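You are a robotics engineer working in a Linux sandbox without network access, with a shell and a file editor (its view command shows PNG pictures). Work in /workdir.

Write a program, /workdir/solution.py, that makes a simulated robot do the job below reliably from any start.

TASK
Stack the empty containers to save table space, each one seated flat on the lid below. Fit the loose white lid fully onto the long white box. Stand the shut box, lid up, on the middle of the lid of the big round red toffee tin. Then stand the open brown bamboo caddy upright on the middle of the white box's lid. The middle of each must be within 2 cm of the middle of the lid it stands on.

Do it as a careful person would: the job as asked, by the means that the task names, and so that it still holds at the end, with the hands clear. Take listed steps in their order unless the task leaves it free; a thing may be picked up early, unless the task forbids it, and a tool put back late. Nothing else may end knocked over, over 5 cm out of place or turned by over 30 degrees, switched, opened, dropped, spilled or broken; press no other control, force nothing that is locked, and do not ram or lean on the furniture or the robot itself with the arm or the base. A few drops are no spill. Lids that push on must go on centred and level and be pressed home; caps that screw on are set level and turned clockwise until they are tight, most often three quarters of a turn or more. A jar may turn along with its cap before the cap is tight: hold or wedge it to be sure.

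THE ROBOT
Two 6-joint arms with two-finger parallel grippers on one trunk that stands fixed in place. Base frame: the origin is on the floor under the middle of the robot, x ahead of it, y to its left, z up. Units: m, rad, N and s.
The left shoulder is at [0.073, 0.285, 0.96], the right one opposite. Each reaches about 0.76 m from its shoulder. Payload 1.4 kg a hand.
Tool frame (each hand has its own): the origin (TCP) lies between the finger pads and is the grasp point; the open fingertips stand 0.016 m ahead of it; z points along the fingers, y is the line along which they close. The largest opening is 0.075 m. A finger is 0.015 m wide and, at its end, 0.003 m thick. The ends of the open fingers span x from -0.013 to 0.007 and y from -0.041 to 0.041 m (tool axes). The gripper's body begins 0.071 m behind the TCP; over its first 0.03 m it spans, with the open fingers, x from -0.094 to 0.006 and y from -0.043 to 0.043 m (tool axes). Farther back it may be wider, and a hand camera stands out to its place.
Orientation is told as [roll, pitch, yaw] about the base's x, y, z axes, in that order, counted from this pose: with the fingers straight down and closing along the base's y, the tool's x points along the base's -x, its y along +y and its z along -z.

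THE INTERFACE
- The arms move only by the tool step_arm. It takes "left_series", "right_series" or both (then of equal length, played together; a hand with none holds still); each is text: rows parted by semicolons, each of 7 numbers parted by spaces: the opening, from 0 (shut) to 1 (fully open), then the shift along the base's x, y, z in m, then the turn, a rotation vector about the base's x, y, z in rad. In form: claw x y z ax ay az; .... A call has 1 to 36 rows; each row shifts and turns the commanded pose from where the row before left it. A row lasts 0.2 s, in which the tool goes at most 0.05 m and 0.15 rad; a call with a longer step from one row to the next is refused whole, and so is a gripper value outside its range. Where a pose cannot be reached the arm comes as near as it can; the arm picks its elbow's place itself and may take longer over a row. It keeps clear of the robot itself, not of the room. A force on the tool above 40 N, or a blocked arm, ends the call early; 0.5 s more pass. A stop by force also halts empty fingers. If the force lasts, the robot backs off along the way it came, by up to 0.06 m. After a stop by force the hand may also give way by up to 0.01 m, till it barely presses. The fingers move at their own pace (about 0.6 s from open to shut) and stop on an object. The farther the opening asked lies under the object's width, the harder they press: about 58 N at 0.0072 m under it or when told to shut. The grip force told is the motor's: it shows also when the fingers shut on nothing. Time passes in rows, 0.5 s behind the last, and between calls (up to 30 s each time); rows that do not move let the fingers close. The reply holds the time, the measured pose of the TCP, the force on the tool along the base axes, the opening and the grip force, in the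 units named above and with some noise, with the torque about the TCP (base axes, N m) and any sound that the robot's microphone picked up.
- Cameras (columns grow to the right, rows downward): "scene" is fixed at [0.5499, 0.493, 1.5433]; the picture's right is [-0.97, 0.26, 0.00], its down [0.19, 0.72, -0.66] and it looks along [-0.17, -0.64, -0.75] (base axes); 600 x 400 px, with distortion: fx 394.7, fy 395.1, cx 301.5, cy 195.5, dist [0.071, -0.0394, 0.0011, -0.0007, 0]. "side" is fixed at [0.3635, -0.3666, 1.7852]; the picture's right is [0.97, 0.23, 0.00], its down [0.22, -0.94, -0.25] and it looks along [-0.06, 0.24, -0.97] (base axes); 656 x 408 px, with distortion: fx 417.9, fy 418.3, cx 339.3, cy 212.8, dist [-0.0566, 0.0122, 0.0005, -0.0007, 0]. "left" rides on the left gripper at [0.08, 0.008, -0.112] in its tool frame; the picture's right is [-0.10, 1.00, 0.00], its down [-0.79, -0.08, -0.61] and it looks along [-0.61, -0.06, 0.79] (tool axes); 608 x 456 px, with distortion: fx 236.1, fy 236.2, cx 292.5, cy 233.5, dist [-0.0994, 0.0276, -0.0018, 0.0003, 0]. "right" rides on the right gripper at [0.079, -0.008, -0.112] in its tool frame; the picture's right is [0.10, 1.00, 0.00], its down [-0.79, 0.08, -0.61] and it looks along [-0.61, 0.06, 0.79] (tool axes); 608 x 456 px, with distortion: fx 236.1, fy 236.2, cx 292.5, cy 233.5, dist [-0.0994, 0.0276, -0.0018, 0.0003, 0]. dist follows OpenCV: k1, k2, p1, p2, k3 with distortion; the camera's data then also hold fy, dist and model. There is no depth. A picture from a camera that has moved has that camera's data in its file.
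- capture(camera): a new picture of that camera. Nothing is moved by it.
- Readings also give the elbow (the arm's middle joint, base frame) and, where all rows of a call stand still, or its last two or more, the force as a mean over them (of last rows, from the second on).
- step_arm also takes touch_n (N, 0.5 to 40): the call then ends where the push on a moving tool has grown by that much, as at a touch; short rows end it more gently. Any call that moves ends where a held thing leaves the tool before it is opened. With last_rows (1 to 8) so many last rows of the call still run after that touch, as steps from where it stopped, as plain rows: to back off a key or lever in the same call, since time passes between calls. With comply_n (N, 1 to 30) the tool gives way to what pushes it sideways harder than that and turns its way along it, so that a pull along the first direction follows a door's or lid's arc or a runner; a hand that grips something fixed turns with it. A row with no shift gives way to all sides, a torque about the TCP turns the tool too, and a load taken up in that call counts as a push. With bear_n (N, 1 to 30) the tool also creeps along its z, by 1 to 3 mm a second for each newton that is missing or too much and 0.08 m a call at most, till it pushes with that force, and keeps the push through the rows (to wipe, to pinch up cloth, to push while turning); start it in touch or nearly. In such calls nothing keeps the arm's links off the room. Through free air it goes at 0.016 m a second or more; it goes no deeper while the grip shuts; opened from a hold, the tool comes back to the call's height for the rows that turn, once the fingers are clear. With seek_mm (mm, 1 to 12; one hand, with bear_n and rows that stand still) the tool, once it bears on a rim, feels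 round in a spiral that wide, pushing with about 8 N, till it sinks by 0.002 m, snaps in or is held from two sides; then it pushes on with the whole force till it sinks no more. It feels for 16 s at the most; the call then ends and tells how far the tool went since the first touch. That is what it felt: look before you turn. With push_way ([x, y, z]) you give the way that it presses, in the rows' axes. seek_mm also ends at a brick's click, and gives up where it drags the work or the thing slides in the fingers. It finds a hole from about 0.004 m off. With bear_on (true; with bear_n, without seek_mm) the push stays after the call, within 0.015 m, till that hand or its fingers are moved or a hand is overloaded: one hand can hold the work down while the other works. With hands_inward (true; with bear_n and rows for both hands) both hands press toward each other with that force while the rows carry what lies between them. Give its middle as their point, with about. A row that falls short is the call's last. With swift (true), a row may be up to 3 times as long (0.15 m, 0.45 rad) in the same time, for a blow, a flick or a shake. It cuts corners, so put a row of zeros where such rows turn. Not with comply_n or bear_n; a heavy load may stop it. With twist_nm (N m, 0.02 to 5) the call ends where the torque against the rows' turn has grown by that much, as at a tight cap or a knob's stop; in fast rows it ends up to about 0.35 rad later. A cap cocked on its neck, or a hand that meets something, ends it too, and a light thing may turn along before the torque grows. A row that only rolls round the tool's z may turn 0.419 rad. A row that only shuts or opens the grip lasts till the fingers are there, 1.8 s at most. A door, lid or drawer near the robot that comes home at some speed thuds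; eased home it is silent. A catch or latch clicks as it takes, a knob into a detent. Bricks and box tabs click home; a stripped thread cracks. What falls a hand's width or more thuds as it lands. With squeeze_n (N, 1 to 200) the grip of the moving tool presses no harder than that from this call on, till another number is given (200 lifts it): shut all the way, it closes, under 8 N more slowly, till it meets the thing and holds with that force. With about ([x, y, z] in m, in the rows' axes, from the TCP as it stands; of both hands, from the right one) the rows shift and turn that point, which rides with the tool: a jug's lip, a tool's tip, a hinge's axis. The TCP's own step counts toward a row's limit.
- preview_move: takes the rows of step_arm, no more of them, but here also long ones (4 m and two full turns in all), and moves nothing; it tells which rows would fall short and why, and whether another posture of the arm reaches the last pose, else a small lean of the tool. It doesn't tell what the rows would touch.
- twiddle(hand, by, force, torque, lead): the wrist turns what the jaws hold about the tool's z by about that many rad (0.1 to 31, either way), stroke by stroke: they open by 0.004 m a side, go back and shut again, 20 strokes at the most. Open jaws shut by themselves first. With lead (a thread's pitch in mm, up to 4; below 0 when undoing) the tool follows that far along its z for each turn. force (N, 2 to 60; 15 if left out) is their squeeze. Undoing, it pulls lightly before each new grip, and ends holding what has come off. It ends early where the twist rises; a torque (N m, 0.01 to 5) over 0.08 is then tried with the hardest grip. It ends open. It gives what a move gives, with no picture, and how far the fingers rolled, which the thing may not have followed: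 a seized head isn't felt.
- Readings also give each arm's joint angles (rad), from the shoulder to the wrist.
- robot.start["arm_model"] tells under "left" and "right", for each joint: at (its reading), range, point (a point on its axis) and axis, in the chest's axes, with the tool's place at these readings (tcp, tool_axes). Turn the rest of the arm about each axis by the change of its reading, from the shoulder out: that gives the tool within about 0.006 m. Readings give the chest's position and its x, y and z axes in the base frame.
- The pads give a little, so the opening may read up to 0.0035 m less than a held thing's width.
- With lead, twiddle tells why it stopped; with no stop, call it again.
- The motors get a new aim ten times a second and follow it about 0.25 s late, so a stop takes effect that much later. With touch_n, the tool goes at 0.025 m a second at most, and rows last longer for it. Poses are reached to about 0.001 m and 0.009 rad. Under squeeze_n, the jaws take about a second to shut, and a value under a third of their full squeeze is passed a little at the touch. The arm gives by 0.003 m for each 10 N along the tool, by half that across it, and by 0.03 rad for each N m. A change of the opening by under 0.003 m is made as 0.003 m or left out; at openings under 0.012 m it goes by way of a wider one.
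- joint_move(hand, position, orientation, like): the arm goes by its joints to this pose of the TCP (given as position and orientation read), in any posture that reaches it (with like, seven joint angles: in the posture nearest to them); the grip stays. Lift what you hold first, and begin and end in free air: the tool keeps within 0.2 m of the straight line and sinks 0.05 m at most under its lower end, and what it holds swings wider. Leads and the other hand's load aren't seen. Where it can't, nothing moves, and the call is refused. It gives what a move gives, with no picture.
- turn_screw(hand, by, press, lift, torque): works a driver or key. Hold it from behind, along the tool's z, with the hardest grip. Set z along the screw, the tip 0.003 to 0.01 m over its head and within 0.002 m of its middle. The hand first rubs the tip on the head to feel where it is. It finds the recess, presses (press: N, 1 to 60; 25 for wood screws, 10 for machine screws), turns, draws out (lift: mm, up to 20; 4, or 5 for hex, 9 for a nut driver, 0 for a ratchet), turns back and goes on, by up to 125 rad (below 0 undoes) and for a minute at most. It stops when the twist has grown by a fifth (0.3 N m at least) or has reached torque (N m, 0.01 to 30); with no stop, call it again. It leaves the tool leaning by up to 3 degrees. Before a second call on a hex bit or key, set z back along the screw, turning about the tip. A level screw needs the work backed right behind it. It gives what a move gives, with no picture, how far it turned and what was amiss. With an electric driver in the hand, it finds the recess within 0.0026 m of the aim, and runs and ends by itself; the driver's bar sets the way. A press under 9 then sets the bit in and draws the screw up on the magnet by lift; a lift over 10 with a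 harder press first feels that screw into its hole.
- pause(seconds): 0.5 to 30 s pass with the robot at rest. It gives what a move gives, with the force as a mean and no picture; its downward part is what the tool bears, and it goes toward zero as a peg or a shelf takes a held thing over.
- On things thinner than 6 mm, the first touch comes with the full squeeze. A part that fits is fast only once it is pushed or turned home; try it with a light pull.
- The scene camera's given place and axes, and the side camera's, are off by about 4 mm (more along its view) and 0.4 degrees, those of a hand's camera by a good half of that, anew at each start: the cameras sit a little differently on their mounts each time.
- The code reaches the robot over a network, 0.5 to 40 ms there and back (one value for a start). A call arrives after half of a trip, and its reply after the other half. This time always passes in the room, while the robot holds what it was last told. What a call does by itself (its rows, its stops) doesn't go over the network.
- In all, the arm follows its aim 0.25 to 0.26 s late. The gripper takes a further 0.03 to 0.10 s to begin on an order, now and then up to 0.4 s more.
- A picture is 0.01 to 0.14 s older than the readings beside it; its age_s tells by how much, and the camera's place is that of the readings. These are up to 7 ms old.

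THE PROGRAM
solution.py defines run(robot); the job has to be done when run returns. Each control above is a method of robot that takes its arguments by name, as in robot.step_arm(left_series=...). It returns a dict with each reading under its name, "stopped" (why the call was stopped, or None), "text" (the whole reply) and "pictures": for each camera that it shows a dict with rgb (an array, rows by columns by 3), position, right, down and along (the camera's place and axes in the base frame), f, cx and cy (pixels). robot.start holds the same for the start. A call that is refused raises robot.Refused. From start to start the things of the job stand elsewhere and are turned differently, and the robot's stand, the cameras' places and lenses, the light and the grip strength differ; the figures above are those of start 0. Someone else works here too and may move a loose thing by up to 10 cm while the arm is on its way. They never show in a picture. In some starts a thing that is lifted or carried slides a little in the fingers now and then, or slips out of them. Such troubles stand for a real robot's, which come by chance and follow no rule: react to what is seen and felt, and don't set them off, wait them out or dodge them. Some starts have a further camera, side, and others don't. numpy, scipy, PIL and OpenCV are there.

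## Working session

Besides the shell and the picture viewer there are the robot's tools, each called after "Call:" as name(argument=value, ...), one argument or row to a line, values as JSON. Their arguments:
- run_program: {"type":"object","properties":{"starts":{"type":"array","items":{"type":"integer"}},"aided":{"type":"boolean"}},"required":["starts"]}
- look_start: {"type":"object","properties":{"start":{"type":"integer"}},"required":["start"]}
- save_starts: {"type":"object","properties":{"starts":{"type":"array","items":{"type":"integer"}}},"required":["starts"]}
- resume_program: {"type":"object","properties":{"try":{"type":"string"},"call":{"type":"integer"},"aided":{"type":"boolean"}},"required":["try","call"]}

Start 0 reads:
clock: 0.0
left_position: [0.273, 0.021, 0.9702]
left_orientation: [0.0, -0.009, -0.003]
left_ft_force: [0.1, 0.6, -0.1]
left_torque: [0.02, 0.0, 0.01]
left_finger_gap: 0.0749
left_grip_force: 0.0
left_joint angles: [0.829, 0.412, 0.0, 1.363, 1.36, 1.578, 0.826]
left_elbow: [0.1449, 0.207, 1.202]
right_position: [0.1821, -0.5261, 0.9906]
right_orientation: [-0.009, 0.002, -0.002]
right_ft_force: [0.1, 0.9, 0.2]
right_torque: [-0.04, 0.01, -0.01]
right_finger_gap: 0.0749
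right_grip_force: 0.0
right_joint angles: [-0.934, 0.028, 0.0, 1.756, 1.353, 1.578, -0.932]
right_elbow: [0.0759, -0.3221, 1.2241]
chest position: [0.0, 0.0003, 0.9601]
chest axes: [[1.0, 0.0, 0.0], [0.0, 1.0, 0.0], [0.0, 0.0, 1.0]]
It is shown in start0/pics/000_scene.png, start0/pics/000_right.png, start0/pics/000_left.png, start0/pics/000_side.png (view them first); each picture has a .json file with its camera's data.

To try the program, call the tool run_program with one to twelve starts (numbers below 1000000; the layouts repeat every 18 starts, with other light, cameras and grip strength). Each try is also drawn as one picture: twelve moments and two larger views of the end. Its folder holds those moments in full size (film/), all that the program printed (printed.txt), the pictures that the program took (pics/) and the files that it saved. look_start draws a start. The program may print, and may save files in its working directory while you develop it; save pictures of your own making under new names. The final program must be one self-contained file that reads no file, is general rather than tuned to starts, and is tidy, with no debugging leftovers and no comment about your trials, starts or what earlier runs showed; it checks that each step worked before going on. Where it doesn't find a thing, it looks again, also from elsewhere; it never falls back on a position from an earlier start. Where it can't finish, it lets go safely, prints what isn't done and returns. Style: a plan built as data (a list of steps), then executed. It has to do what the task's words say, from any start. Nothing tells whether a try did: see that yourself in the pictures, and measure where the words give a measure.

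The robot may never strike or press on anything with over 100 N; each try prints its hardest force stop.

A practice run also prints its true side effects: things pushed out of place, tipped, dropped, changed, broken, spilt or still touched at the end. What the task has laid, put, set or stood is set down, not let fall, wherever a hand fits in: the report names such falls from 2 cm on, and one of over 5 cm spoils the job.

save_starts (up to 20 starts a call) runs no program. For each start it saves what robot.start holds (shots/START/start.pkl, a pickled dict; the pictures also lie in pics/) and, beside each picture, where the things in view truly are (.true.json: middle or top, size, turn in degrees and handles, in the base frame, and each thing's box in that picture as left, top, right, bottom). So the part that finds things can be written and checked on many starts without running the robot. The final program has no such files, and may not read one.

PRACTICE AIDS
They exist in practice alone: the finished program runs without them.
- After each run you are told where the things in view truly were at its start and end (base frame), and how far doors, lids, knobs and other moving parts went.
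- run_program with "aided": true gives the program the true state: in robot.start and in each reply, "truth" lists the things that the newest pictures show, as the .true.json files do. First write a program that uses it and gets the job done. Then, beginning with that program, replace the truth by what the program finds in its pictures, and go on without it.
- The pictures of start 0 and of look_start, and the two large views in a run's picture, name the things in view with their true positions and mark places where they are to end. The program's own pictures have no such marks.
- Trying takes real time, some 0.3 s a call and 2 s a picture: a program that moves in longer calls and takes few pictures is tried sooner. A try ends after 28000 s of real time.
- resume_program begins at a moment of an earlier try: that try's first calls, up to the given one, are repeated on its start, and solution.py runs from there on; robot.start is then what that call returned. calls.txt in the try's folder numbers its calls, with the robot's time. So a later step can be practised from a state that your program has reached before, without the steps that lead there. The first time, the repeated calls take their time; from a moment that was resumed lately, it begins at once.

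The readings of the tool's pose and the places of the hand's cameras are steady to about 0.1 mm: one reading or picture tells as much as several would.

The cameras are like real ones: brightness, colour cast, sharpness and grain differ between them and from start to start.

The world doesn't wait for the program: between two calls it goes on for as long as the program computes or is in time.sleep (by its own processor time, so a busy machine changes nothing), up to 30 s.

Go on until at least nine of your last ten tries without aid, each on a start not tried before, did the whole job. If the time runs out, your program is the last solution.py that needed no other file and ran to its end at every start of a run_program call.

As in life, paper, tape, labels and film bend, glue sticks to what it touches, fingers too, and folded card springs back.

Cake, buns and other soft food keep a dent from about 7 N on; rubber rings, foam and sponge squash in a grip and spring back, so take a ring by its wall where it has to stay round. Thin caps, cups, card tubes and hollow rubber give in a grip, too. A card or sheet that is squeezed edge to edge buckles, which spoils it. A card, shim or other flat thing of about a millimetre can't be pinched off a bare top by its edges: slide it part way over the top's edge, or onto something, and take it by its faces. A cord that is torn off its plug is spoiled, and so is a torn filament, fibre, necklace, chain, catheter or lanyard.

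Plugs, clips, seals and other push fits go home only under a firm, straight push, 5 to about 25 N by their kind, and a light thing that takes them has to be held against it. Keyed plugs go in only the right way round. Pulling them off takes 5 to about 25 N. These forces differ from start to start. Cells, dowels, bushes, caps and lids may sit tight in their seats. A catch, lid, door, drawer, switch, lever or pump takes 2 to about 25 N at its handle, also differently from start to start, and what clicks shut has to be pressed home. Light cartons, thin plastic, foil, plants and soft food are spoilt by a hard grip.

```bash
cd /workdir; ls -laR . | head -60; nproc; free -g; python3 -c "import cv2, scipy, numpy; print(cv2.__version__, scipy.__version__, numpy.__version__)"; python3 --version
```

```text
.:
total 16
drwxr-xr-x  4 agent agent 4096 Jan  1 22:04 .
drwxr-xr-x 22 root  root  4096 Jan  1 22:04 ..
drwxr-xr-x  2 agent agent 4096 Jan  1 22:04 pics
drwxr-xr-x  3 agent agent 4096 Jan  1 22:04 start0

./pics:
total 8
drwxr-xr-x 2 agent agent 4096 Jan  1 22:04 .
drwxr-xr-x 4 agent agent 4096 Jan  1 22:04 ..

./start0:
total 12
drwxr-xr-x 3 agent agent 4096 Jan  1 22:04 .
drwxr-xr-x 4 agent agent 4096 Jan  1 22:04 ..
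drwxr-xr-x 2 agent agent 4096 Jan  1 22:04 pics

./start0/pics:
total 1404
drwxr-xr-x 2 agent agent   4096 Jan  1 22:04 .
drwxr-xr-x 3 agent agent   4096 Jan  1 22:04 ..
-rw-r--r-- 1 agent agent    279 Jan  1  1970 000_left.json
-rw-r--r-- 1 agent agent 379241 Jan  1  1970 000_left.png
-rw-r--r-- 1 agent agent    278 Jan  1  1970 000_right.json
-rw-r--r-- 1 agent agent 318900 Jan  1  1970 000_right.png
-rw-r--r-- 1 agent agent    274 Jan  1  1970 000_scene.json
-rw-r--r-- 1 agent agent 330660 Jan  1  1970 000_scene.png
-rw-r--r-- 1 agent agent    275 Jan  1  1970 000_side.json
-rw-r--r-- 1 agent agent 377318 Jan  1  1970 000_side.png
2
               total        used        free      shared  buff/cache   available
Mem:               3           0           3           0           0           3
Swap:              0           0           0
4.12.0 1.16.1 2.3.5
Python 3.13.15
```

View /workdir/start0/pics/000_scene.png

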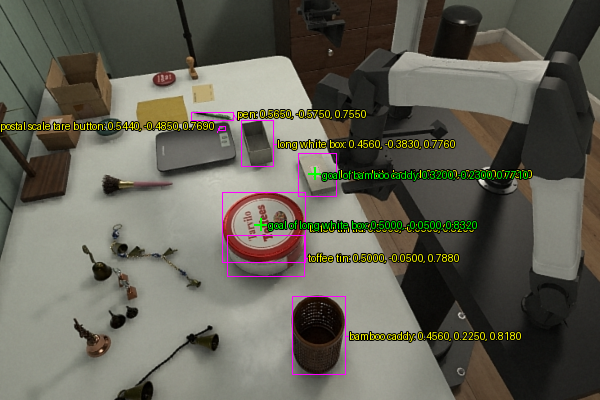

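View /workdir/start0/pics/000_side.png

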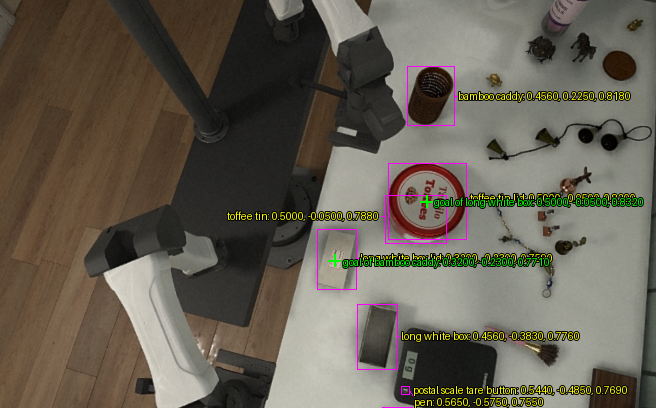

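View /workdir/start0/pics/000_left.png

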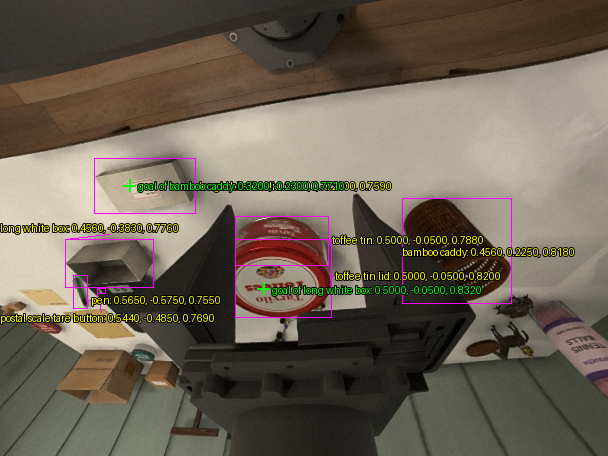

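View /workdir/start0/pics/000_right.png

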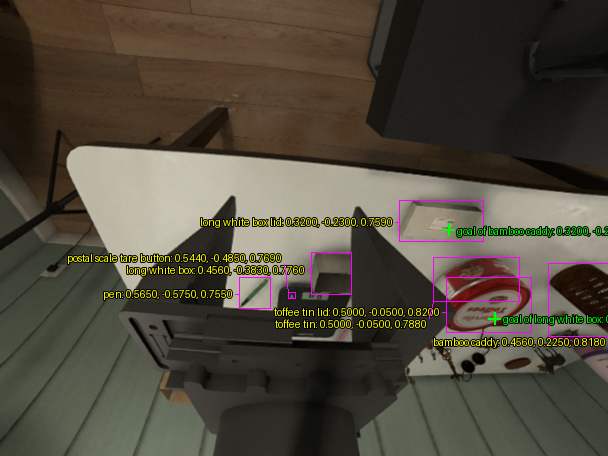

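Call:
save_starts(
  starts=[0,1,2,3,4,5,6,7,8,9,10,11,12,13,14,15,16,17],
)

```text
shots/0: start.pkl, pics/000_scene.true.json, pics/000_right.true.json, pics/000_left.true.json, pics/000_side.true.json
shots/1: start.pkl, pics/000_scene.true.json, pics/000_right.true.json, pics/000_left.true.json, pics/000_side.true.json
shots/2: start.pkl, pics/000_scene.true.json, pics/000_right.true.json, pics/000_left.true.json, pics/000_side.true.json
shots/3: start.pkl, pics/000_scene.true.json, pics/000_right.true.json, pics/000_left.true.json, pics/000_side.true.json
shots/4: start.pkl, pics/000_scene.true.json, pics/000_right.true.json, pics/000_left.true.json, pics/000_side.true.json
shots/5: start.pkl, pics/000_scene.true.json, pics/000_right.true.json, pics/000_left.true.json, pics/000_side.true.json
shots/6: start.pkl, pics/000_scene.true.json, pics/000_right.true.json, pics/000_left.true.json, pics/000_side.true.json
shots/7: start.pkl, pics/000_scene.true.json, pics/000_right.true.json, pics/000_left.true.json, pics/000_side.true.json
shots/8: start.pkl, pics/000_scene.true.json, pics/000_right.true.json, pics/000_left.true.json, pics/000_side.true.json
shots/9: start.pkl, pics/000_scene.true.json, pics/000_right.true.json, pics/000_left.true.json, pics/000_side.true.json
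shots/10: start.pkl, pics/000_scene.true.json, pics/000_right.true.json, pics/000_left.true.json, pics/000_side.true.json
shots/11: start.pkl, pics/000_scene.true.json, pics/000_right.true.json, pics/000_left.true.json, pics/000_side.true.json
shots/12: start.pkl, pics/000_scene.true.json, pics/000_right.true.json, pics/000_left.true.json, pics/000_side.true.json
shots/13: start.pkl, pics/000_scene.true.json, pics/000_right.true.json, pics/000_left.true.json, pics/000_side.true.json
shots/14: start.pkl, pics/000_scene.true.json, pics/000_right.true.json, pics/000_left.true.json, pics/000_side.true.json
shots/15: start.pkl, pics/000_scene.true.json, pics/000_right.true.json, pics/000_left.true.json, pics/000_side.true.json
shots/16: start.pkl, pics/000_scene.true.json, pics/000_right.true.json, pics/000_left.true.json, pics/000_side.true.json
shots/17: start.pkl, pics/000_scene.true.json, pics/000_right.true.json, pics/000_left.true.json, pics/000_side.true.json
```

```bash
cd /workdir; cat start0/pics/*.json; echo; ls -R shots | head -50
```

```text
{"position": [0.1924, 0.0288, 1.0821], "right": [0.1005, 0.9949, -0.0003], "down": [0.7817, -0.0788, 0.6187], "along": [0.6155, -0.0624, -0.7856], "f": 236.1, "cx": 292.5, "cy": 233.5, "fy": 236.2, "dist": [-0.0994, 0.0276, -0.0018, 0.0003, 0], "model": "radial", "age_s": 0.088}{"position": [0.1026, -0.5327, 1.102], "right": [-0.0951, 0.9954, -0.0086], "down": [0.7887, 0.0805, 0.6095], "along": [0.6074, 0.0512, -0.7927], "f": 236.1, "cx": 292.5, "cy": 233.5, "fy": 236.2, "dist": [-0.0994, 0.0276, -0.0018, 0.0003, 0], "model": "radial", "age_s": 0.092}{"position": [0.5499, 0.493, 1.5433], "right": [-0.9661, 0.2581, 0.0], "down": [0.1936, 0.7249, -0.661], "along": [-0.1706, -0.6386, -0.7504], "f": 394.7, "cx": 301.5, "cy": 195.5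, "fy": 395.1, "dist": [0.071, -0.0394, 0.0011, -0.0007, 0], "model": "radial", "age_s": 0.104}{"position": [0.3635, -0.3666, 1.7852], "right": [0.9726, 0.2323, 0.0], "down": [0.2249, -0.9418, -0.25], "along": [-0.0581, 0.2432, -0.9682], "f": 417.9, "cx": 339.3, "cy": 212.8, "fy": 418.3, "dist": [-0.0566, 0.0122, 0.0005, -0.0007, 0], "model": "radial", "age_s": 0.089}
shots:
0
1
10
11
12
13
14
15
16
17
2
3
4
5
6
7
8
9

shots/0:
pics
start.pkl

shots/0/pics:
000_left.json
000_left.png
000_left.true.json
000_right.json
000_right.png
000_right.true.json
000_scene.json
000_scene.png
000_scene.true.json
000_side.json
000_side.png
000_side.true.json

shots/1:
pics
start.pkl

shots/1/pics:
000_left.json
000_left.png
000_left.true.json
000_right.json
000_right.png
000_right.true.json
000_scene.json
```

```bash
cd /workdir; cat shots/0/pics/000_scene.true.json; echo; python3 -c "
import pickle
d=pickle.load(open('shots/0/start.pkl','rb'))
for k,v in d.items():
    if k=='pictures':
        for c,p in v.items():
            print(c,{a:(b if a!='rgb' else (b.shape,b.dtype)) for a,b in p.items()})
    else: print(k,repr(v))
"
```

```text
{"time_s": 0.0, "things": [{"name": "long white box", "centre": [0.456, -0.383, 0.776], "size": [0.13, 0.062, 0.052], "yaw": -90.0, "tilt": 0, "foot_top_z": [0.75, 0.802], "box": [241, 120, 273, 166]}, {"name": "toffee tin lid", "centre": [0.5, -0.05, 0.82], "size": [0.19, 0.19, 0.018], "yaw": -90.0, "tilt": 0, "foot_top_z": [0.811, 0.829], "box": [222, 192, 305, 262]}, {"name": "bamboo caddy", "centre": [0.456, 0.225, 0.818], "size": [0.092, 0.092, 0.136], "yaw": 141.0, "tilt": 0, "foot_top_z": [0.75, 0.886], "box": [292, 296, 345, 374]}, {"name": "long white box lid", "centre": [0.32, -0.23, 0.759], "size": [0.134, 0.066, 0.018], "yaw": -90.0, "tilt":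 0, "foot_top_z": [0.75, 0.768], "box": [298, 153, 336, 196]}, {"name": "toffee tin", "centre": [0.5, -0.05, 0.788], "size": [0.182, 0.182, 0.076], "yaw": -90.0, "tilt": 0, "foot_top_z": [0.75, 0.826], "box": [227, 235, 304, 276]}, {"name": "postal scale tare button", "centre": [0.544, -0.485, 0.769], "handles": [[0.544, -0.485, 0.771]], "moves": "slides", "axis": [0.0, 0.0, -1.0], "now": -0.0, "shut_open": [0.0, 0.002], "box": [219, 126, 225, 130]}, {"name": "pen", "centre": [0.565, -0.575, 0.755], "size": [0.142, 0.012, 0.01], "yaw": -30.0, "tilt": 0, "foot_top_z": [0.75, 0.76], "box": [191, 112, 233, 120]}]}
stopped None
text 'clock: 0.0\nleft_position: [0.273, 0.021, 0.9702]\nleft_orientation: [0.0, -0.009, -0.003]\nleft_ft_force: [0.1, 0.6, -0.1]\nleft_torque: [0.02, 0.0, 0.01]\nleft_finger_gap: 0.0749\nleft_grip_force: 0.0\nleft_joint angles: [0.829, 0.412, 0.0, 1.363, 1.36, 1.578, 0.826]\nleft_elbow: [0.1449, 0.207, 1.202]\nright_position: [0.1821, -0.5261, 0.9906]\nright_orientation: [-0.009, 0.002, -0.002]\nright_ft_force: [0.1, 0.9, 0.2]\nright_torque: [-0.04, 0.01, -0.01]\nright_finger_gap: 0.0749\nright_grip_force: 0.0\nright_joint angles: [-0.934, 0.028, 0.0, 1.756, 1.353, 1.578, -0.932]\nright_elbow: [0.0759, -0.3221, 1.2241]\nchest position: [0.0, 0.0003, 0.9601]\nchest axes: [[1.0, 0.0, 0.0], [0.0, 1.0, 0.0], [0.0, 0.0, 1.0]]'
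clock 0.0
left_position [0.273, 0.021, 0.9702]
left_orientation [0.0, -0.009, -0.003]
left_ft_force [0.1, 0.6, -0.1]
left_torque [0.02, 0.0, 0.01]
left_finger_gap 0.0749
left_grip_force 0.0
left_joint angles [0.829, 0.412, 0.0, 1.363, 1.36, 1.578, 0.826]
left_elbow [0.1449, 0.207, 1.202]
right_position [0.1821, -0.5261, 0.9906]
right_orientation [-0.009, 0.002, -0.002]
right_ft_force [0.1, 0.9, 0.2]
right_torque [-0.04, 0.01, -0.01]
right_finger_gap 0.0749
right_grip_force 0.0
right_joint angles [-0.934, 0.028, 0.0, 1.756, 1.353, 1.578, -0.932]
right_elbow [0.0759, -0.3221, 1.2241]
chest position [0.0, 0.0003, 0.9601]
chest axes [[1.0, 0.0, 0.0], [0.0, 1.0, 0.0], [0.0, 0.0, 1.0]]
scene {'position': array([0.5499, 0.493 , 1.5433]), 'right': array([-0.9661,  0.2581,  0.    ]), 'down': array([ 0.1936,  0.7249, -0.661 ]), 'along': array([-0.1706, -0.6386, -0.7504]), 'f': 394.7, 'cx': 301.5, 'cy': 195.5, 'fy': 395.1, 'dist': array([ 0.071 , -0.0394,  0.0011, -0.0007,  0.    ]), 'model': 'radial', 'age_s': 0.104, 'rgb': ((400, 600, 3), dtype('uint8'))}
right {'position': array([ 0.1026, -0.5327,  1.102 ]), 'right': array([-0.0951,  0.9954, -0.0086]), 'down': array([0.7887, 0.0805, 0.6095]), 'along': array([ 0.6074,  0.0512, -0.7927]), 'f': 236.1, 'cx': 292.5, 'cy': 233.5, 'fy': 236.2, 'dist': array([-0.0994,  0.0276, -0.0018,  0.0003,  0.    ]), 'model': 'radial', 'age_s': 0.092, 'rgb': ((456, 608, 3), dtype('uint8'))}
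left {'position': array([0.1924, 0.0288, 1.0821]), 'right': array([ 1.005e-01,  9.949e-01, -3.000e-04]), 'down': array([ 0.7817, -0.0788,  0.6187]), 'along': array([ 0.6155, -0.0624, -0.7856]), 'f': 236.1, 'cx': 292.5, 'cy': 233.5, 'fy': 236.2, 'dist': array([-0.0994,  0.0276, -0.0018,  0.0003,  0.    ]), 'model': 'radial', 'age_s': 0.088, 'rgb': ((456, 608, 3), dtype('uint8'))}
side {'position': array([ 0.3635, -0.3666,  1.7852]), 'right': array([0.9726, 0.2323, 0.    ]), 'down': array([ 0.2249, -0.9418, -0.25  ]), 'along': array([-0.0581,  0.2432, -0.9682]), 'f': 417.9, 'cx': 339.3, 'cy': 212.8, 'fy': 418.3, 'dist': array([-0.0566,  0.0122,  0.0005, -0.0007,  0.    ]), 'model': 'radial', 'age_s': 0.089, 'rgb': ((408, 656, 3), dtype('uint8'))}
arm_model {'left': {'at': [0.82938, 0.41242, 0.0, 1.36258, 1.36031, 1.57708, 0.82641], 'range': [[-2.58309, 3.01942], [-1.53589, 2.05949], [0.0, 0.0], [0.03491, 3.05433], [-1.53589, 1.53589], [0.03491, 3.10669], [-2.05949, 2.05949]], 'point': [[0.06, 0.3, -0.0409], [0.0735, 0.2852, 0.0], [0.0735, 0.2852, 0.0], [0.1449, 0.2072, 0.2419], [0.3152, 0.0213, 0.251], [0.3422, -0.0082, 0.1772], [0.3158, 0.0209, 0.1417]], 'axis': [[0.0, 0.0, -1.0], [0.7375, 0.6753, 0.0], [0.0, 0.0, 0.0], [0.7375, 0.6753, 0.0], [0.7375, 0.6753, 0.0], [0.6753, -0.7375, 0.0063], [-0.0089, 0.0005, 1.0]], 'slides': [False, False, False, False, False, False, False], 'tcp': [0.273, 0.021, 0.0103], 'tool_axes': [[-1.0, 0.003, -0.0089], [0.003, 1.0, -0.0004], [0.0089, -0.0005, -1.0]]}, 'right': {'at': [-0.9334, 0.02705, 0.0, 1.75632, 1.35298, 1.57708, -0.93131], 'range': [[-2.58309, 3.01942], [-1.53589, 2.05949], [0.0, 0.0], [0.03491, 3.05433], [-1.53589, 1.53589], [0.03491, 3.10669], [-2.05949, 2.05949]], 'point': [[0.06, -0.3, -0.0409], [0.0719, -0.3161, 0.0], [0.0719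, -0.3161, 0.0], [0.0762, -0.3218, 0.2639], [0.2262, -0.5244, 0.2709], [0.2499, -0.5565, 0.1971], [0.2264, -0.525, 0.1616]], 'axis': [[0.0, 0.0, 1.0], [0.8036, 0.5951, 0.0], [0.0, 0.0, 0.0], [0.8036, 0.5951, 0.0], [0.8036, 0.5951, 0.0], [-0.5951, 0.8036, -0.0052], [-0.002, -0.0079, -1.0]], 'slides': [False, False, False, False, False, False, False], 'tcp': [0.1821, -0.526, 0.0307], 'tool_axes': [[-1.0, 0.0022, 0.002], [0.0021, 1.0, -0.0079], [-0.002, -0.0079, -1.0]]}}
```

```bash
cd /workdir; cat > summ.py <<'E'
import pickle, json, glob, sys, numpy as np
for s in map(int, sys.argv[1:]):
    d=pickle.load(open(f'shots/{s}/start.pkl','rb'))
    th={}
    for f in glob.glob(f'shots/{s}/pics/*.true.json'):
        for t in json.load(open(f))['things']: th.setdefault(t['name'],t)
    print('---',s,list(d['pictures']), 'L',d['left_position'],'R',d['right_position'], d['chest position'])
    for c in ('scene','side'):
        if c in d['pictures']:
            p=d['pictures'][c]; print('   cam',c,p['position'],p['along'],p['f'],p['rgb'].shape)
    for n in sorted(th):
        t=th[n]; print('   ',n,t['centre'],t.get('size'),t.get('yaw'),t.get('tilt'),t.get('foot_top_z'))
E
python3 summ.py $(seq 0 17)
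```

```text
--- 0 ['scene', 'right', 'left', 'side'] L [0.273, 0.021, 0.9702] R [0.1821, -0.5261, 0.9906] [0.0, 0.0003, 0.9601]
   cam scene [0.5499 0.493  1.5433] [-0.1706 -0.6386 -0.7504] 394.7 (400, 600, 3)
   cam side [ 0.3635 -0.3666  1.7852] [-0.0581  0.2432 -0.9682] 417.9 (408, 656, 3)
    bamboo caddy [0.456, 0.225, 0.818] [0.092, 0.092, 0.136] 141.0 0 [0.75, 0.886]
    long white box [0.456, -0.383, 0.776] [0.13, 0.062, 0.052] -90.0 0 [0.75, 0.802]
    long white box lid [0.32, -0.23, 0.759] [0.134, 0.066, 0.018] -90.0 0 [0.75, 0.768]
    pen [0.565, -0.575, 0.755] [0.142, 0.012, 0.01] -30.0 0 [0.75, 0.76]
    postal scale tare button [0.544, -0.485, 0.769] None None None None
    toffee tin [0.5, -0.05, 0.788] [0.182, 0.182, 0.076] -90.0 0 [0.75, 0.826]
    toffee tin lid [0.5, -0.05, 0.82] [0.19, 0.19, 0.018] -90.0 0 [0.811, 0.829]
--- 1 ['scene', 'right', 'left', 'side'] L [0.3222, 0.0946, 0.9696] R [0.306, -0.2491, 0.9693] [0.0, -0.0002, 0.9602]
   cam scene [ 0.884  -0.1753  1.553 ] [-0.5741  0.2044 -0.7929] 470.3 (400, 600, 3)
   cam side [0.331  0.2006 1.7171] [ 0.0136 -0.2718 -0.9623] 396.7 (408, 656, 3)
    bamboo caddy [0.512, 0.248, 0.818] [0.092, 0.092, 0.136] 90.0 0 [0.75, 0.886]
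    long white box [0.503, -0.249, 0.776] [0.13, 0.062, 0.052] -90.0 0 [0.75, 0.802]
    long white box lid [0.37, -0.18, 0.759] [0.134, 0.066, 0.018] -90.0 0 [0.75, 0.768]
    postal scale [0.68, -0.38, 0.759] [0.17, 0.22, 0.018] -90.0 0 [0.75, 0.768]
    postal scale tare button [0.594, -0.435, 0.769] None None None None
    toffee tin [0.55, 0.0, 0.788] [0.182, 0.182, 0.076] -90.0 0 [0.75, 0.826]
    toffee tin lid [0.55, 0.0, 0.82] [0.19, 0.19, 0.018] -90.0 0 [0.811, 0.829]
--- 2 ['scene', 'right', 'left', 'side'] L [0.2718, 0.026, 0.9706] R [0.354, -0.3173, 0.9691] [-0.0001, 0.0001, 0.9599]
   cam scene [1.0224 0.1685 1.3959] [-0.7586 -0.3063 -0.575 ] 539.4 (400, 600, 3)
   cam side [0.6462 0.0553 2.0757] [-0.2448 -0.1528 -0.9575] 537.3 (408, 656, 3)
    bamboo caddy [0.406, 0.175, 0.818] [0.092, 0.092, 0.136] 65.0 0 [0.75, 0.886]
    long white box [0.447, -0.397, 0.776] [0.13, 0.062, 0.052] -90.0 0 [0.75, 0.802]
    long white box lid [0.37, -0.23, 0.759] [0.134, 0.066, 0.018] -90.0 0 [0.75, 0.768]
    pen [0.615, -0.575, 0.755] [0.142, 0.012, 0.01] -30.0 0 [0.75, 0.76]
    postal scale [0.68, -0.43, 0.759] [0.17, 0.22, 0.018] -90.0 0 [0.75, 0.768]
    postal scale tare button [0.594, -0.485, 0.769] None None None None
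    toffee tin [0.55, -0.05, 0.788] [0.182, 0.182, 0.076] -90.0 0 [0.75, 0.826]
    toffee tin lid [0.55, -0.05, 0.82] [0.19, 0.19, 0.018] -90.0 0 [0.811, 0.829]
--- 3 ['scene', 'right', 'left', 'side'] L [0.3148, 0.1081, 0.9698] R [0.3223, -0.2263, 0.9691] [0.0, -0.0, 0.96]
   cam scene [ 0.849  -0.1269  1.5673] [-0.5568  0.1582 -0.8154] 455.7 (400, 600, 3)
   cam side [0.1982 0.2446 2.0448] [ 0.1211 -0.2339 -0.9647] 537.3 (408, 656, 3)
    bamboo caddy [0.423, 0.258, 0.818] [0.092, 0.092, 0.136] 166.0 0 [0.75, 0.886]
    long white box [0.481, -0.217, 0.776] [0.13, 0.062, 0.052] -90.0 0 [0.75, 0.802]
    long white box lid [0.37, -0.13, 0.759] [0.134, 0.066, 0.018] -90.0 0 [0.75, 0.768]
    pen [0.615, -0.475, 0.755] [0.142, 0.012, 0.01] -30.0 0 [0.75, 0.76]
    postal scale [0.68, -0.33, 0.759] [0.17, 0.22, 0.018] -90.0 0 [0.75, 0.768]
    postal scale tare button [0.594, -0.385, 0.769] None None None None
    toffee tin [0.55, 0.05, 0.788] [0.182, 0.182, 0.076] -90.0 0 [0.75, 0.826]
    toffee tin lid [0.55, 0.05, 0.82] [0.19, 0.19, 0.018] -90.0 0 [0.811, 0.829]
--- 4 ['scene', 'right', 'left', 'side'] L [0.2711, 0.0366, 0.9699] R [0.1965, -0.523, 0.9685] [-0.0001, 0.0001, 0.9599]
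   cam scene [0.7774 0.2768 1.6063] [-0.4155 -0.4657 -0.7813] 539.4 (400, 600, 3)
   cam side [ 0.4409 -0.034   2.151 ] [-0.0237 -0.0579 -0.998 ] 537.3 (408, 656, 3)
    bamboo caddy [0.396, 0.131, 0.818] [0.092, 0.092, 0.136] -172.0 0 [0.75, 0.886]
    long white box [0.57, -0.34, 0.776] [0.13, 0.062, 0.052] -90.0 0 [0.75, 0.802]
    long white box lid [0.42, -0.23, 0.759] [0.134, 0.066, 0.018] -90.0 0 [0.75, 0.768]
    toffee tin [0.6, -0.05, 0.788] [0.182, 0.182, 0.076] -90.0 0 [0.75, 0.826]
    toffee tin lid [0.6, -0.05, 0.82] [0.19, 0.19, 0.018] -90.0 0 [0.811, 0.829]
--- 5 ['scene', 'right', 'left', 'side'] L [0.2675, 0.0517, 0.997] R [0.2073, -0.5177, 1.0198] [-0.0002, -0.0, 0.96]
   cam scene [ 0.9843 -0.3305  1.5475] [-0.6759  0.2016 -0.7089] 521.3 (400, 600, 3)
   cam side [ 0.2057 -0.36    1.7638] [ 0.2415  0.2773 -0.9299] 537.3 (408, 656, 3)
    bamboo caddy [0.531, 0.211, 0.818] [0.092, 0.092, 0.136] -15.0 0 [0.75, 0.886]
    long white box [0.494, -0.354, 0.776] [0.13, 0.062, 0.052] -90.0 0 [0.75, 0.802]
    long white box lid [0.37, -0.18, 0.759] [0.134, 0.066, 0.018] -90.0 0 [0.75, 0.768]
    toffee tin [0.55, 0.0, 0.788] [0.182, 0.182, 0.076] -90.0 0 [0.75, 0.826]
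    toffee tin lid [0.55, 0.0, 0.82] [0.19, 0.19, 0.018] -90.0 0 [0.811, 0.829]
--- 6 ['scene', 'right', 'left', 'side'] L [0.3162, 0.1021, 0.9701] R [0.3366, -0.2643, 0.9694] [-0.0001, -0.0002, 0.96]
   cam scene [ 0.8934 -0.2576  1.466 ] [-0.6446  0.3238 -0.6925] 515.1 (400, 600, 3)
   cam side [0.4773 0.1898 1.7208] [-0.1304 -0.2465 -0.9603] 382.4 (408, 656, 3)
    bamboo caddy [0.449, 0.288, 0.818] [0.092, 0.092, 0.136] -97.0 0 [0.75, 0.886]
    long white box [0.42, -0.246, 0.776] [0.13, 0.062, 0.052] -90.0 0 [0.75, 0.802]
    long white box lid [0.32, -0.13, 0.759] [0.134, 0.066, 0.018] -90.0 0 [0.75, 0.768]
    pen [0.565, -0.475, 0.755] [0.142, 0.012, 0.01] -30.0 0 [0.75, 0.76]
    postal scale [0.63, -0.33, 0.759] [0.17, 0.22, 0.018] -90.0 0 [0.75, 0.768]
    postal scale tare button [0.544, -0.385, 0.769] None None None None
    tiny chain bell [0.675, 0.117, 0.756] None None None None
    tiny string bell [0.663, 0.254, 0.761] None None None None
    toffee tin [0.5, 0.05, 0.788] [0.182, 0.182, 0.076] -90.0 0 [0.75, 0.826]
    toffee tin lid [0.5, 0.05, 0.82] [0.19, 0.19, 0.018] -90.0 0 [0.811, 0.829]
--- 7 ['scene', 'right', 'left', 'side'] L [0.2732, 0.0168, 0.9702] R [0.1918, -0.526, 0.9685] [0.0001, 0.0, 0.9599]
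   cam scene [0.5946 0.5883 1.3986] [-0.2448 -0.7808 -0.5748] 518.6 (400, 600, 3)
   cam side [ 0.5049 -0.2528  1.8037] [-0.1533  0.1465 -0.9773] 527.2 (408, 656, 3)
    bamboo caddy [0.353, 0.187, 0.818] [0.092, 0.092, 0.136] -145.0 0 [0.75, 0.886]
    long white box [0.449, -0.323, 0.776] [0.13, 0.062, 0.052] -90.0 0 [0.75, 0.802]
    long white box lid [0.37, -0.23, 0.759] [0.134, 0.066, 0.018] -90.0 0 [0.75, 0.768]
    toffee tin [0.55, -0.05, 0.788] [0.182, 0.182, 0.076] -90.0 0 [0.75, 0.826]
    toffee tin lid [0.55, -0.05, 0.82] [0.19, 0.19, 0.018] -90.0 0 [0.811, 0.829]
--- 8 ['scene', 'right', 'left', 'side'] L [0.2707, 0.0347, 0.9687] R [0.211, -0.5155, 0.9683] [-0.0, 0.0002, 0.9602]
   cam scene [ 0.7352 -0.5355  1.6358] [-0.3639  0.4308 -0.8258] 514.7 (400, 600, 3)
   cam side [ 0.3988 -0.0042  1.831 ] [-0.0495 -0.1268 -0.9907] 358.5 (408, 656, 3)
    bamboo caddy [0.369, 0.261, 0.818] [0.092, 0.092, 0.136] -134.0 0 [0.75, 0.886]
    long white box [0.472, -0.326, 0.776] [0.13, 0.062, 0.052] -90.0 0 [0.75, 0.802]
    long white box lid [0.37, -0.18, 0.759] [0.134, 0.066, 0.018] -90.0 0 [0.75, 0.768]
    postal scale tare button [0.594, -0.435, 0.769] None None None None
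    toffee tin [0.55, 0.0, 0.788] [0.182, 0.182, 0.076] -90.0 0 [0.75, 0.826]
    toffee tin lid [0.55, 0.0, 0.82] [0.19, 0.19, 0.018] -90.0 0 [0.811, 0.829]
--- 9 ['scene', 'right', 'left', 'side'] L [0.2705, 0.0439, 0.9697] R [0.3147, -0.2373, 0.9692] [-0.0003, -0.0, 0.9601]
   cam scene [0.7837 0.3391 1.5022] [-0.5238 -0.4459 -0.7258] 539.4 (400, 600, 3)
   cam side [0.2418 0.1054 1.6912] [ 0.149  -0.1998 -0.9684] 434.2 (408, 656, 3)
    bamboo caddy [0.371, 0.204, 0.818] [0.092, 0.092, 0.136] -13.0 0 [0.75, 0.886]
    long white box [0.485, -0.221, 0.776] [0.13, 0.062, 0.052] -90.0 0 [0.75, 0.802]
    long white box lid [0.37, -0.13, 0.759] [0.134, 0.066, 0.018] -90.0 0 [0.75, 0.768]
    pen [0.615, -0.475, 0.755] [0.142, 0.012, 0.01] -30.0 0 [0.75, 0.76]
    postal scale [0.68, -0.33, 0.759] [0.17, 0.22, 0.018] -90.0 0 [0.75, 0.768]
    postal scale tare button [0.594, -0.385, 0.769] None None None None
    toffee tin [0.55, 0.05, 0.788] [0.182, 0.182, 0.076] -90.0 0 [0.75, 0.826]
    toffee tin lid [0.55, 0.05, 0.82] [0.19, 0.19, 0.018] -90.0 0 [0.811, 0.829]
--- 10 ['scene', 'right', 'left', 'side'] L [0.2689, 0.0529, 0.9698] R [0.2888, -0.2671, 1.0322] [0.0001, -0.0, 0.9601]
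   cam scene [0.8934 0.3588 1.3676] [-0.6507 -0.5168 -0.5563] 539.4 (400, 600, 3)
   cam side [ 0.4559 -0.0369  1.713 ] [-0.1411 -0.0551 -0.9885] 460.1 (408, 656, 3)
    bamboo caddy [0.387, 0.165, 0.818] [0.092, 0.092, 0.136] -12.0 0 [0.75, 0.886]
    long white box [0.503, -0.251, 0.776] [0.13, 0.062, 0.052] -90.0 0 [0.75, 0.802]
    long white box lid [0.37, -0.18, 0.759] [0.134, 0.066, 0.018] -90.0 0 [0.75, 0.768]
    postal scale tare button [0.594, -0.435, 0.769] None None None None
    toffee tin [0.55, 0.0, 0.788] [0.182, 0.182, 0.076] -90.0 0 [0.75, 0.826]
    toffee tin lid [0.55, 0.0, 0.82] [0.19, 0.19, 0.018] -90.0 0 [0.811, 0.829]
--- 11 ['scene', 'right', 'left', 'side'] L [0.3204, 0.0977, 0.9692] R [0.3252, -0.2231, 0.9696] [-0.0002, -0.0, 0.9599]
   cam scene [ 0.7573 -0.2521  1.5555] [-0.4677  0.276  -0.8397] 468.9 (400, 600, 3)
   cam side [0.2436 0.1993 1.6836] [ 0.1094 -0.2681 -0.9571] 411.6 (408, 656, 3)
    bamboo caddy [0.387, 0.233, 0.818] [0.092, 0.092, 0.136] -61.0 0 [0.75, 0.886]
    long white box [0.507, -0.162, 0.776] [0.13, 0.062, 0.052] -90.0 0 [0.75, 0.802]
    long white box lid [0.37, -0.13, 0.759] [0.134, 0.066, 0.018] -90.0 0 [0.75, 0.768]
    pen [0.615, -0.475, 0.755] [0.142, 0.012, 0.01] -30.0 0 [0.75, 0.76]
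    postal scale [0.68, -0.33, 0.759] [0.17, 0.22, 0.018] -90.0 0 [0.75, 0.768]
    postal scale tare button [0.594, -0.385, 0.769] None None None None
    toffee tin [0.55, 0.05, 0.788] [0.182, 0.182, 0.076] -90.0 0 [0.75, 0.826]
    toffee tin lid [0.55, 0.05, 0.82] [0.19, 0.19, 0.018] -90.0 0 [0.811, 0.829]
--- 12 ['scene', 'right', 'left', 'side'] L [0.271, 0.0328, 0.97] R [0.2882, -0.27, 0.9692] [0.0001, -0.0001, 0.96]
   cam scene [ 0.7447 -0.2521  1.5928] [-0.4603  0.2797 -0.8425] 502.5 (400, 600, 3)
   cam side [0.1487 0.2211 2.0594] [ 0.1414 -0.2268 -0.9636] 537.3 (408, 656, 3)
    bamboo caddy [0.442, 0.254, 0.818] [0.092, 0.092, 0.136] -159.0 0 [0.75, 0.886]
    long white box [0.415, -0.264, 0.776] [0.13, 0.062, 0.052] -90.0 0 [0.75, 0.802]
    long white box lid [0.32, -0.18, 0.759] [0.134, 0.066, 0.018] -90.0 0 [0.75, 0.768]
    pen [0.565, -0.525, 0.755] [0.142, 0.012, 0.01] -30.0 0 [0.75, 0.76]
    postal scale [0.63, -0.38, 0.759] [0.17, 0.22, 0.018] -90.0 0 [0.75, 0.768]
    postal scale tare button [0.544, -0.435, 0.769] None None None None
    toffee tin [0.5, 0.0, 0.788] [0.182, 0.182, 0.076] -90.0 0 [0.75, 0.826]
    toffee tin lid [0.5, 0.0, 0.82] [0.19, 0.19, 0.018] -90.0 0 [0.811, 0.829]
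--- 13 ['scene', 'right', 'left', 'side'] L [0.2727, 0.0253, 0.9703] R [0.2937, -0.2627, 0.9689] [0.0001, -0.0, 0.96]
   cam scene [0.9107 0.0801 1.4432] [-0.6869 -0.2235 -0.6915] 464.5 (400, 600, 3)
   cam side [0.2759 0.2173 1.9845] [ 0.0614 -0.2773 -0.9588] 537.3 (408, 656, 3)
    bamboo caddy [0.334, 0.088, 0.818] [0.092, 0.092, 0.136] -99.0 0 [0.75, 0.886]
    long white box [0.51, -0.233, 0.776] [0.13, 0.062, 0.052] -90.0 0 [0.75, 0.802]
    long white box lid [0.37, -0.23, 0.759] [0.134, 0.066, 0.018] -90.0 0 [0.75, 0.768]
    postal scale tare button [0.594, -0.485, 0.769] None None None None
    toffee tin [0.55, -0.05, 0.788] [0.182, 0.182, 0.076] -90.0 0 [0.75, 0.826]
    toffee tin lid [0.55, -0.05, 0.82] [0.19, 0.19, 0.018] -90.0 0 [0.811, 0.829]
--- 14 ['scene', 'right', 'left', 'side'] L [0.2709, 0.0374, 0.9703] R [0.2096, -0.5142, 0.9685] [0.0, 0.0, 0.9602]
   cam scene [ 0.9582 -0.5314  1.5424] [-0.6037  0.3569 -0.7129] 523.4 (400, 600, 3)
   cam side [ 0.5933 -0.0736  1.8118] [-0.204  -0.0483 -0.9778] 495.2 (408, 656, 3)
    bamboo caddy [0.556, 0.181, 0.818] [0.092, 0.092, 0.136] -141.0 0 [0.75, 0.886]
    long white box [0.537, -0.357, 0.776] [0.13, 0.062, 0.052] -90.0 0 [0.75, 0.802]
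    long white box lid [0.42, -0.18, 0.759] [0.134, 0.066, 0.018] -90.0 0 [0.75, 0.768]
    toffee tin [0.6, 0.0, 0.788] [0.182, 0.182, 0.076] -90.0 0 [0.75, 0.826]
    toffee tin lid [0.6, 0.0, 0.82] [0.19, 0.19, 0.018] -90.0 0 [0.811, 0.829]
--- 15 ['scene', 'right', 'left', 'side'] L [0.3189, 0.0924, 0.969] R [0.313, -0.2389, 0.9693] [-0.0, 0.0, 0.96]
   cam scene [0.694  0.3308 1.579 ] [-0.3869 -0.4701 -0.7933] 518.9 (400, 600, 3)
   cam side [0.2489 0.241  2.0402] [ 0.0724 -0.2438 -0.9671] 537.3 (408, 656, 3)
    bamboo caddy [0.424, 0.198, 0.818] [0.092, 0.092, 0.136] 122.0 0 [0.75, 0.886]
    long white box [0.519, -0.214, 0.776] [0.13, 0.062, 0.052] -90.0 0 [0.75, 0.802]
    long white box lid [0.37, -0.18, 0.759] [0.134, 0.066, 0.018] -90.0 0 [0.75, 0.768]
    postal scale [0.68, -0.38, 0.759] [0.17, 0.22, 0.018] -90.0 0 [0.75, 0.768]
    postal scale tare button [0.594, -0.435, 0.769] None None None None
    toffee tin [0.55, 0.0, 0.788] [0.182, 0.182, 0.076] -90.0 0 [0.75, 0.826]
    toffee tin lid [0.55, 0.0, 0.82] [0.19, 0.19, 0.018] -90.0 0 [0.811, 0.829]
--- 16 ['scene', 'right', 'left', 'side'] L [0.2655, 0.0606, 0.97] R [0.2348, -0.4945, 0.9681] [-0.0002, 0.0, 0.9598]
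   cam scene [0.7194 0.4862 1.5895] [-0.3422 -0.5227 -0.7809] 431.1 (400, 600, 3)
   cam side [ 0.2005 -0.1459  1.8235] [ 0.1796  0.0722 -0.9811] 486.4 (408, 656, 3)
    bamboo caddy [0.488, 0.331, 0.818] [0.092, 0.092, 0.136] 13.0 0 [0.75, 0.886]
    long white box [0.49, -0.283, 0.776] [0.13, 0.062, 0.052] -90.0 0 [0.75, 0.802]
    long white box lid [0.37, -0.13, 0.759] [0.134, 0.066, 0.018] -90.0 0 [0.75, 0.768]
    pen [0.615, -0.475, 0.755] [0.142, 0.012, 0.01] -30.0 0 [0.75, 0.76]
    postal scale tare button [0.594, -0.385, 0.769] None None None None
    toffee tin [0.55, 0.05, 0.788] [0.182, 0.182, 0.076] -90.0 0 [0.75, 0.826]
    toffee tin lid [0.55, 0.05, 0.82] [0.19, 0.19, 0.018] -90.0 0 [0.811, 0.829]
--- 17 ['scene', 'right', 'left', 'side'] L [0.2722, 0.0002, 0.9713] R [0.1915, -0.5259, 0.9919] [0.0001, 0.0, 0.9599]
   cam scene [1.0262 0.1676 1.451 ] [-0.7081 -0.317  -0.631 ] 539.4 (400, 600, 3)
   cam side [ 0.2918 -0.0371  1.7995] [ 0.1014 -0.1717 -0.9799] 431.7 (408, 656, 3)
    bamboo caddy [0.544, 0.176, 0.818] [0.092, 0.092, 0.136] 156.0 0 [0.75, 0.886]
    long white box [0.526, -0.383, 0.776] [0.13, 0.062, 0.052] -90.0 0 [0.75, 0.802]
    long white box lid [0.37, -0.23, 0.759] [0.134, 0.066, 0.018] -90.0 0 [0.75, 0.768]
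    toffee tin [0.55, -0.05, 0.788] [0.182, 0.182, 0.076] -90.0 0 [0.75, 0.826]
    toffee tin lid [0.55, -0.05, 0.82] [0.19, 0.19, 0.018] -90.0 0 [0.811, 0.829]
```

```bash
cd /workdir; mkdir -p view; cat > mont.py <<'E'
import sys, cv2, numpy as np
def mont(files,out,cols=3,w=600,h=400):
    ims=[]
    for f in files:
        im=cv2.imread(f) if isinstance(f,str) else f
        if im is None: im=np.zeros((h,w,3),np.uint8)
        s=min(w/im.shape[1],h/im.shape[0]); im=cv2.resize(im,None,fx=s,fy=s,interpolation=cv2.INTER_CUBIC if s>1 else cv2.INTER_AREA)
        c=np.zeros((h,w,3),np.uint8); c[:im.shape[0],:im.shape[1]]=im[:h,:w]
        if isinstance(f,str): cv2.putText(c,f[-34:],(3,14),0,0.45,(0,255,255),1)
        ims.append(c)
    while len(ims)%cols: ims.append(np.zeros((h,w,3),np.uint8))
    cv2.imwrite(out,np.vstack([np.hstack(ims[i:i+cols]) for i in range(0,len(ims),cols)]))
if __name__=='__main__':
    mont(sys.argv[3:],sys.argv[1],int(sys.argv[2]))
E
python3 mont.py view/a.png 3 $(for i in $(seq 0 8); do echo shots/$i/pics/000_scene.png; done); python3 mont.py view/b.png 3 $(for i in $(seq 9 17); do echo shots/$i/pics/000_scene.png; done)
```

```text
(no output)
```

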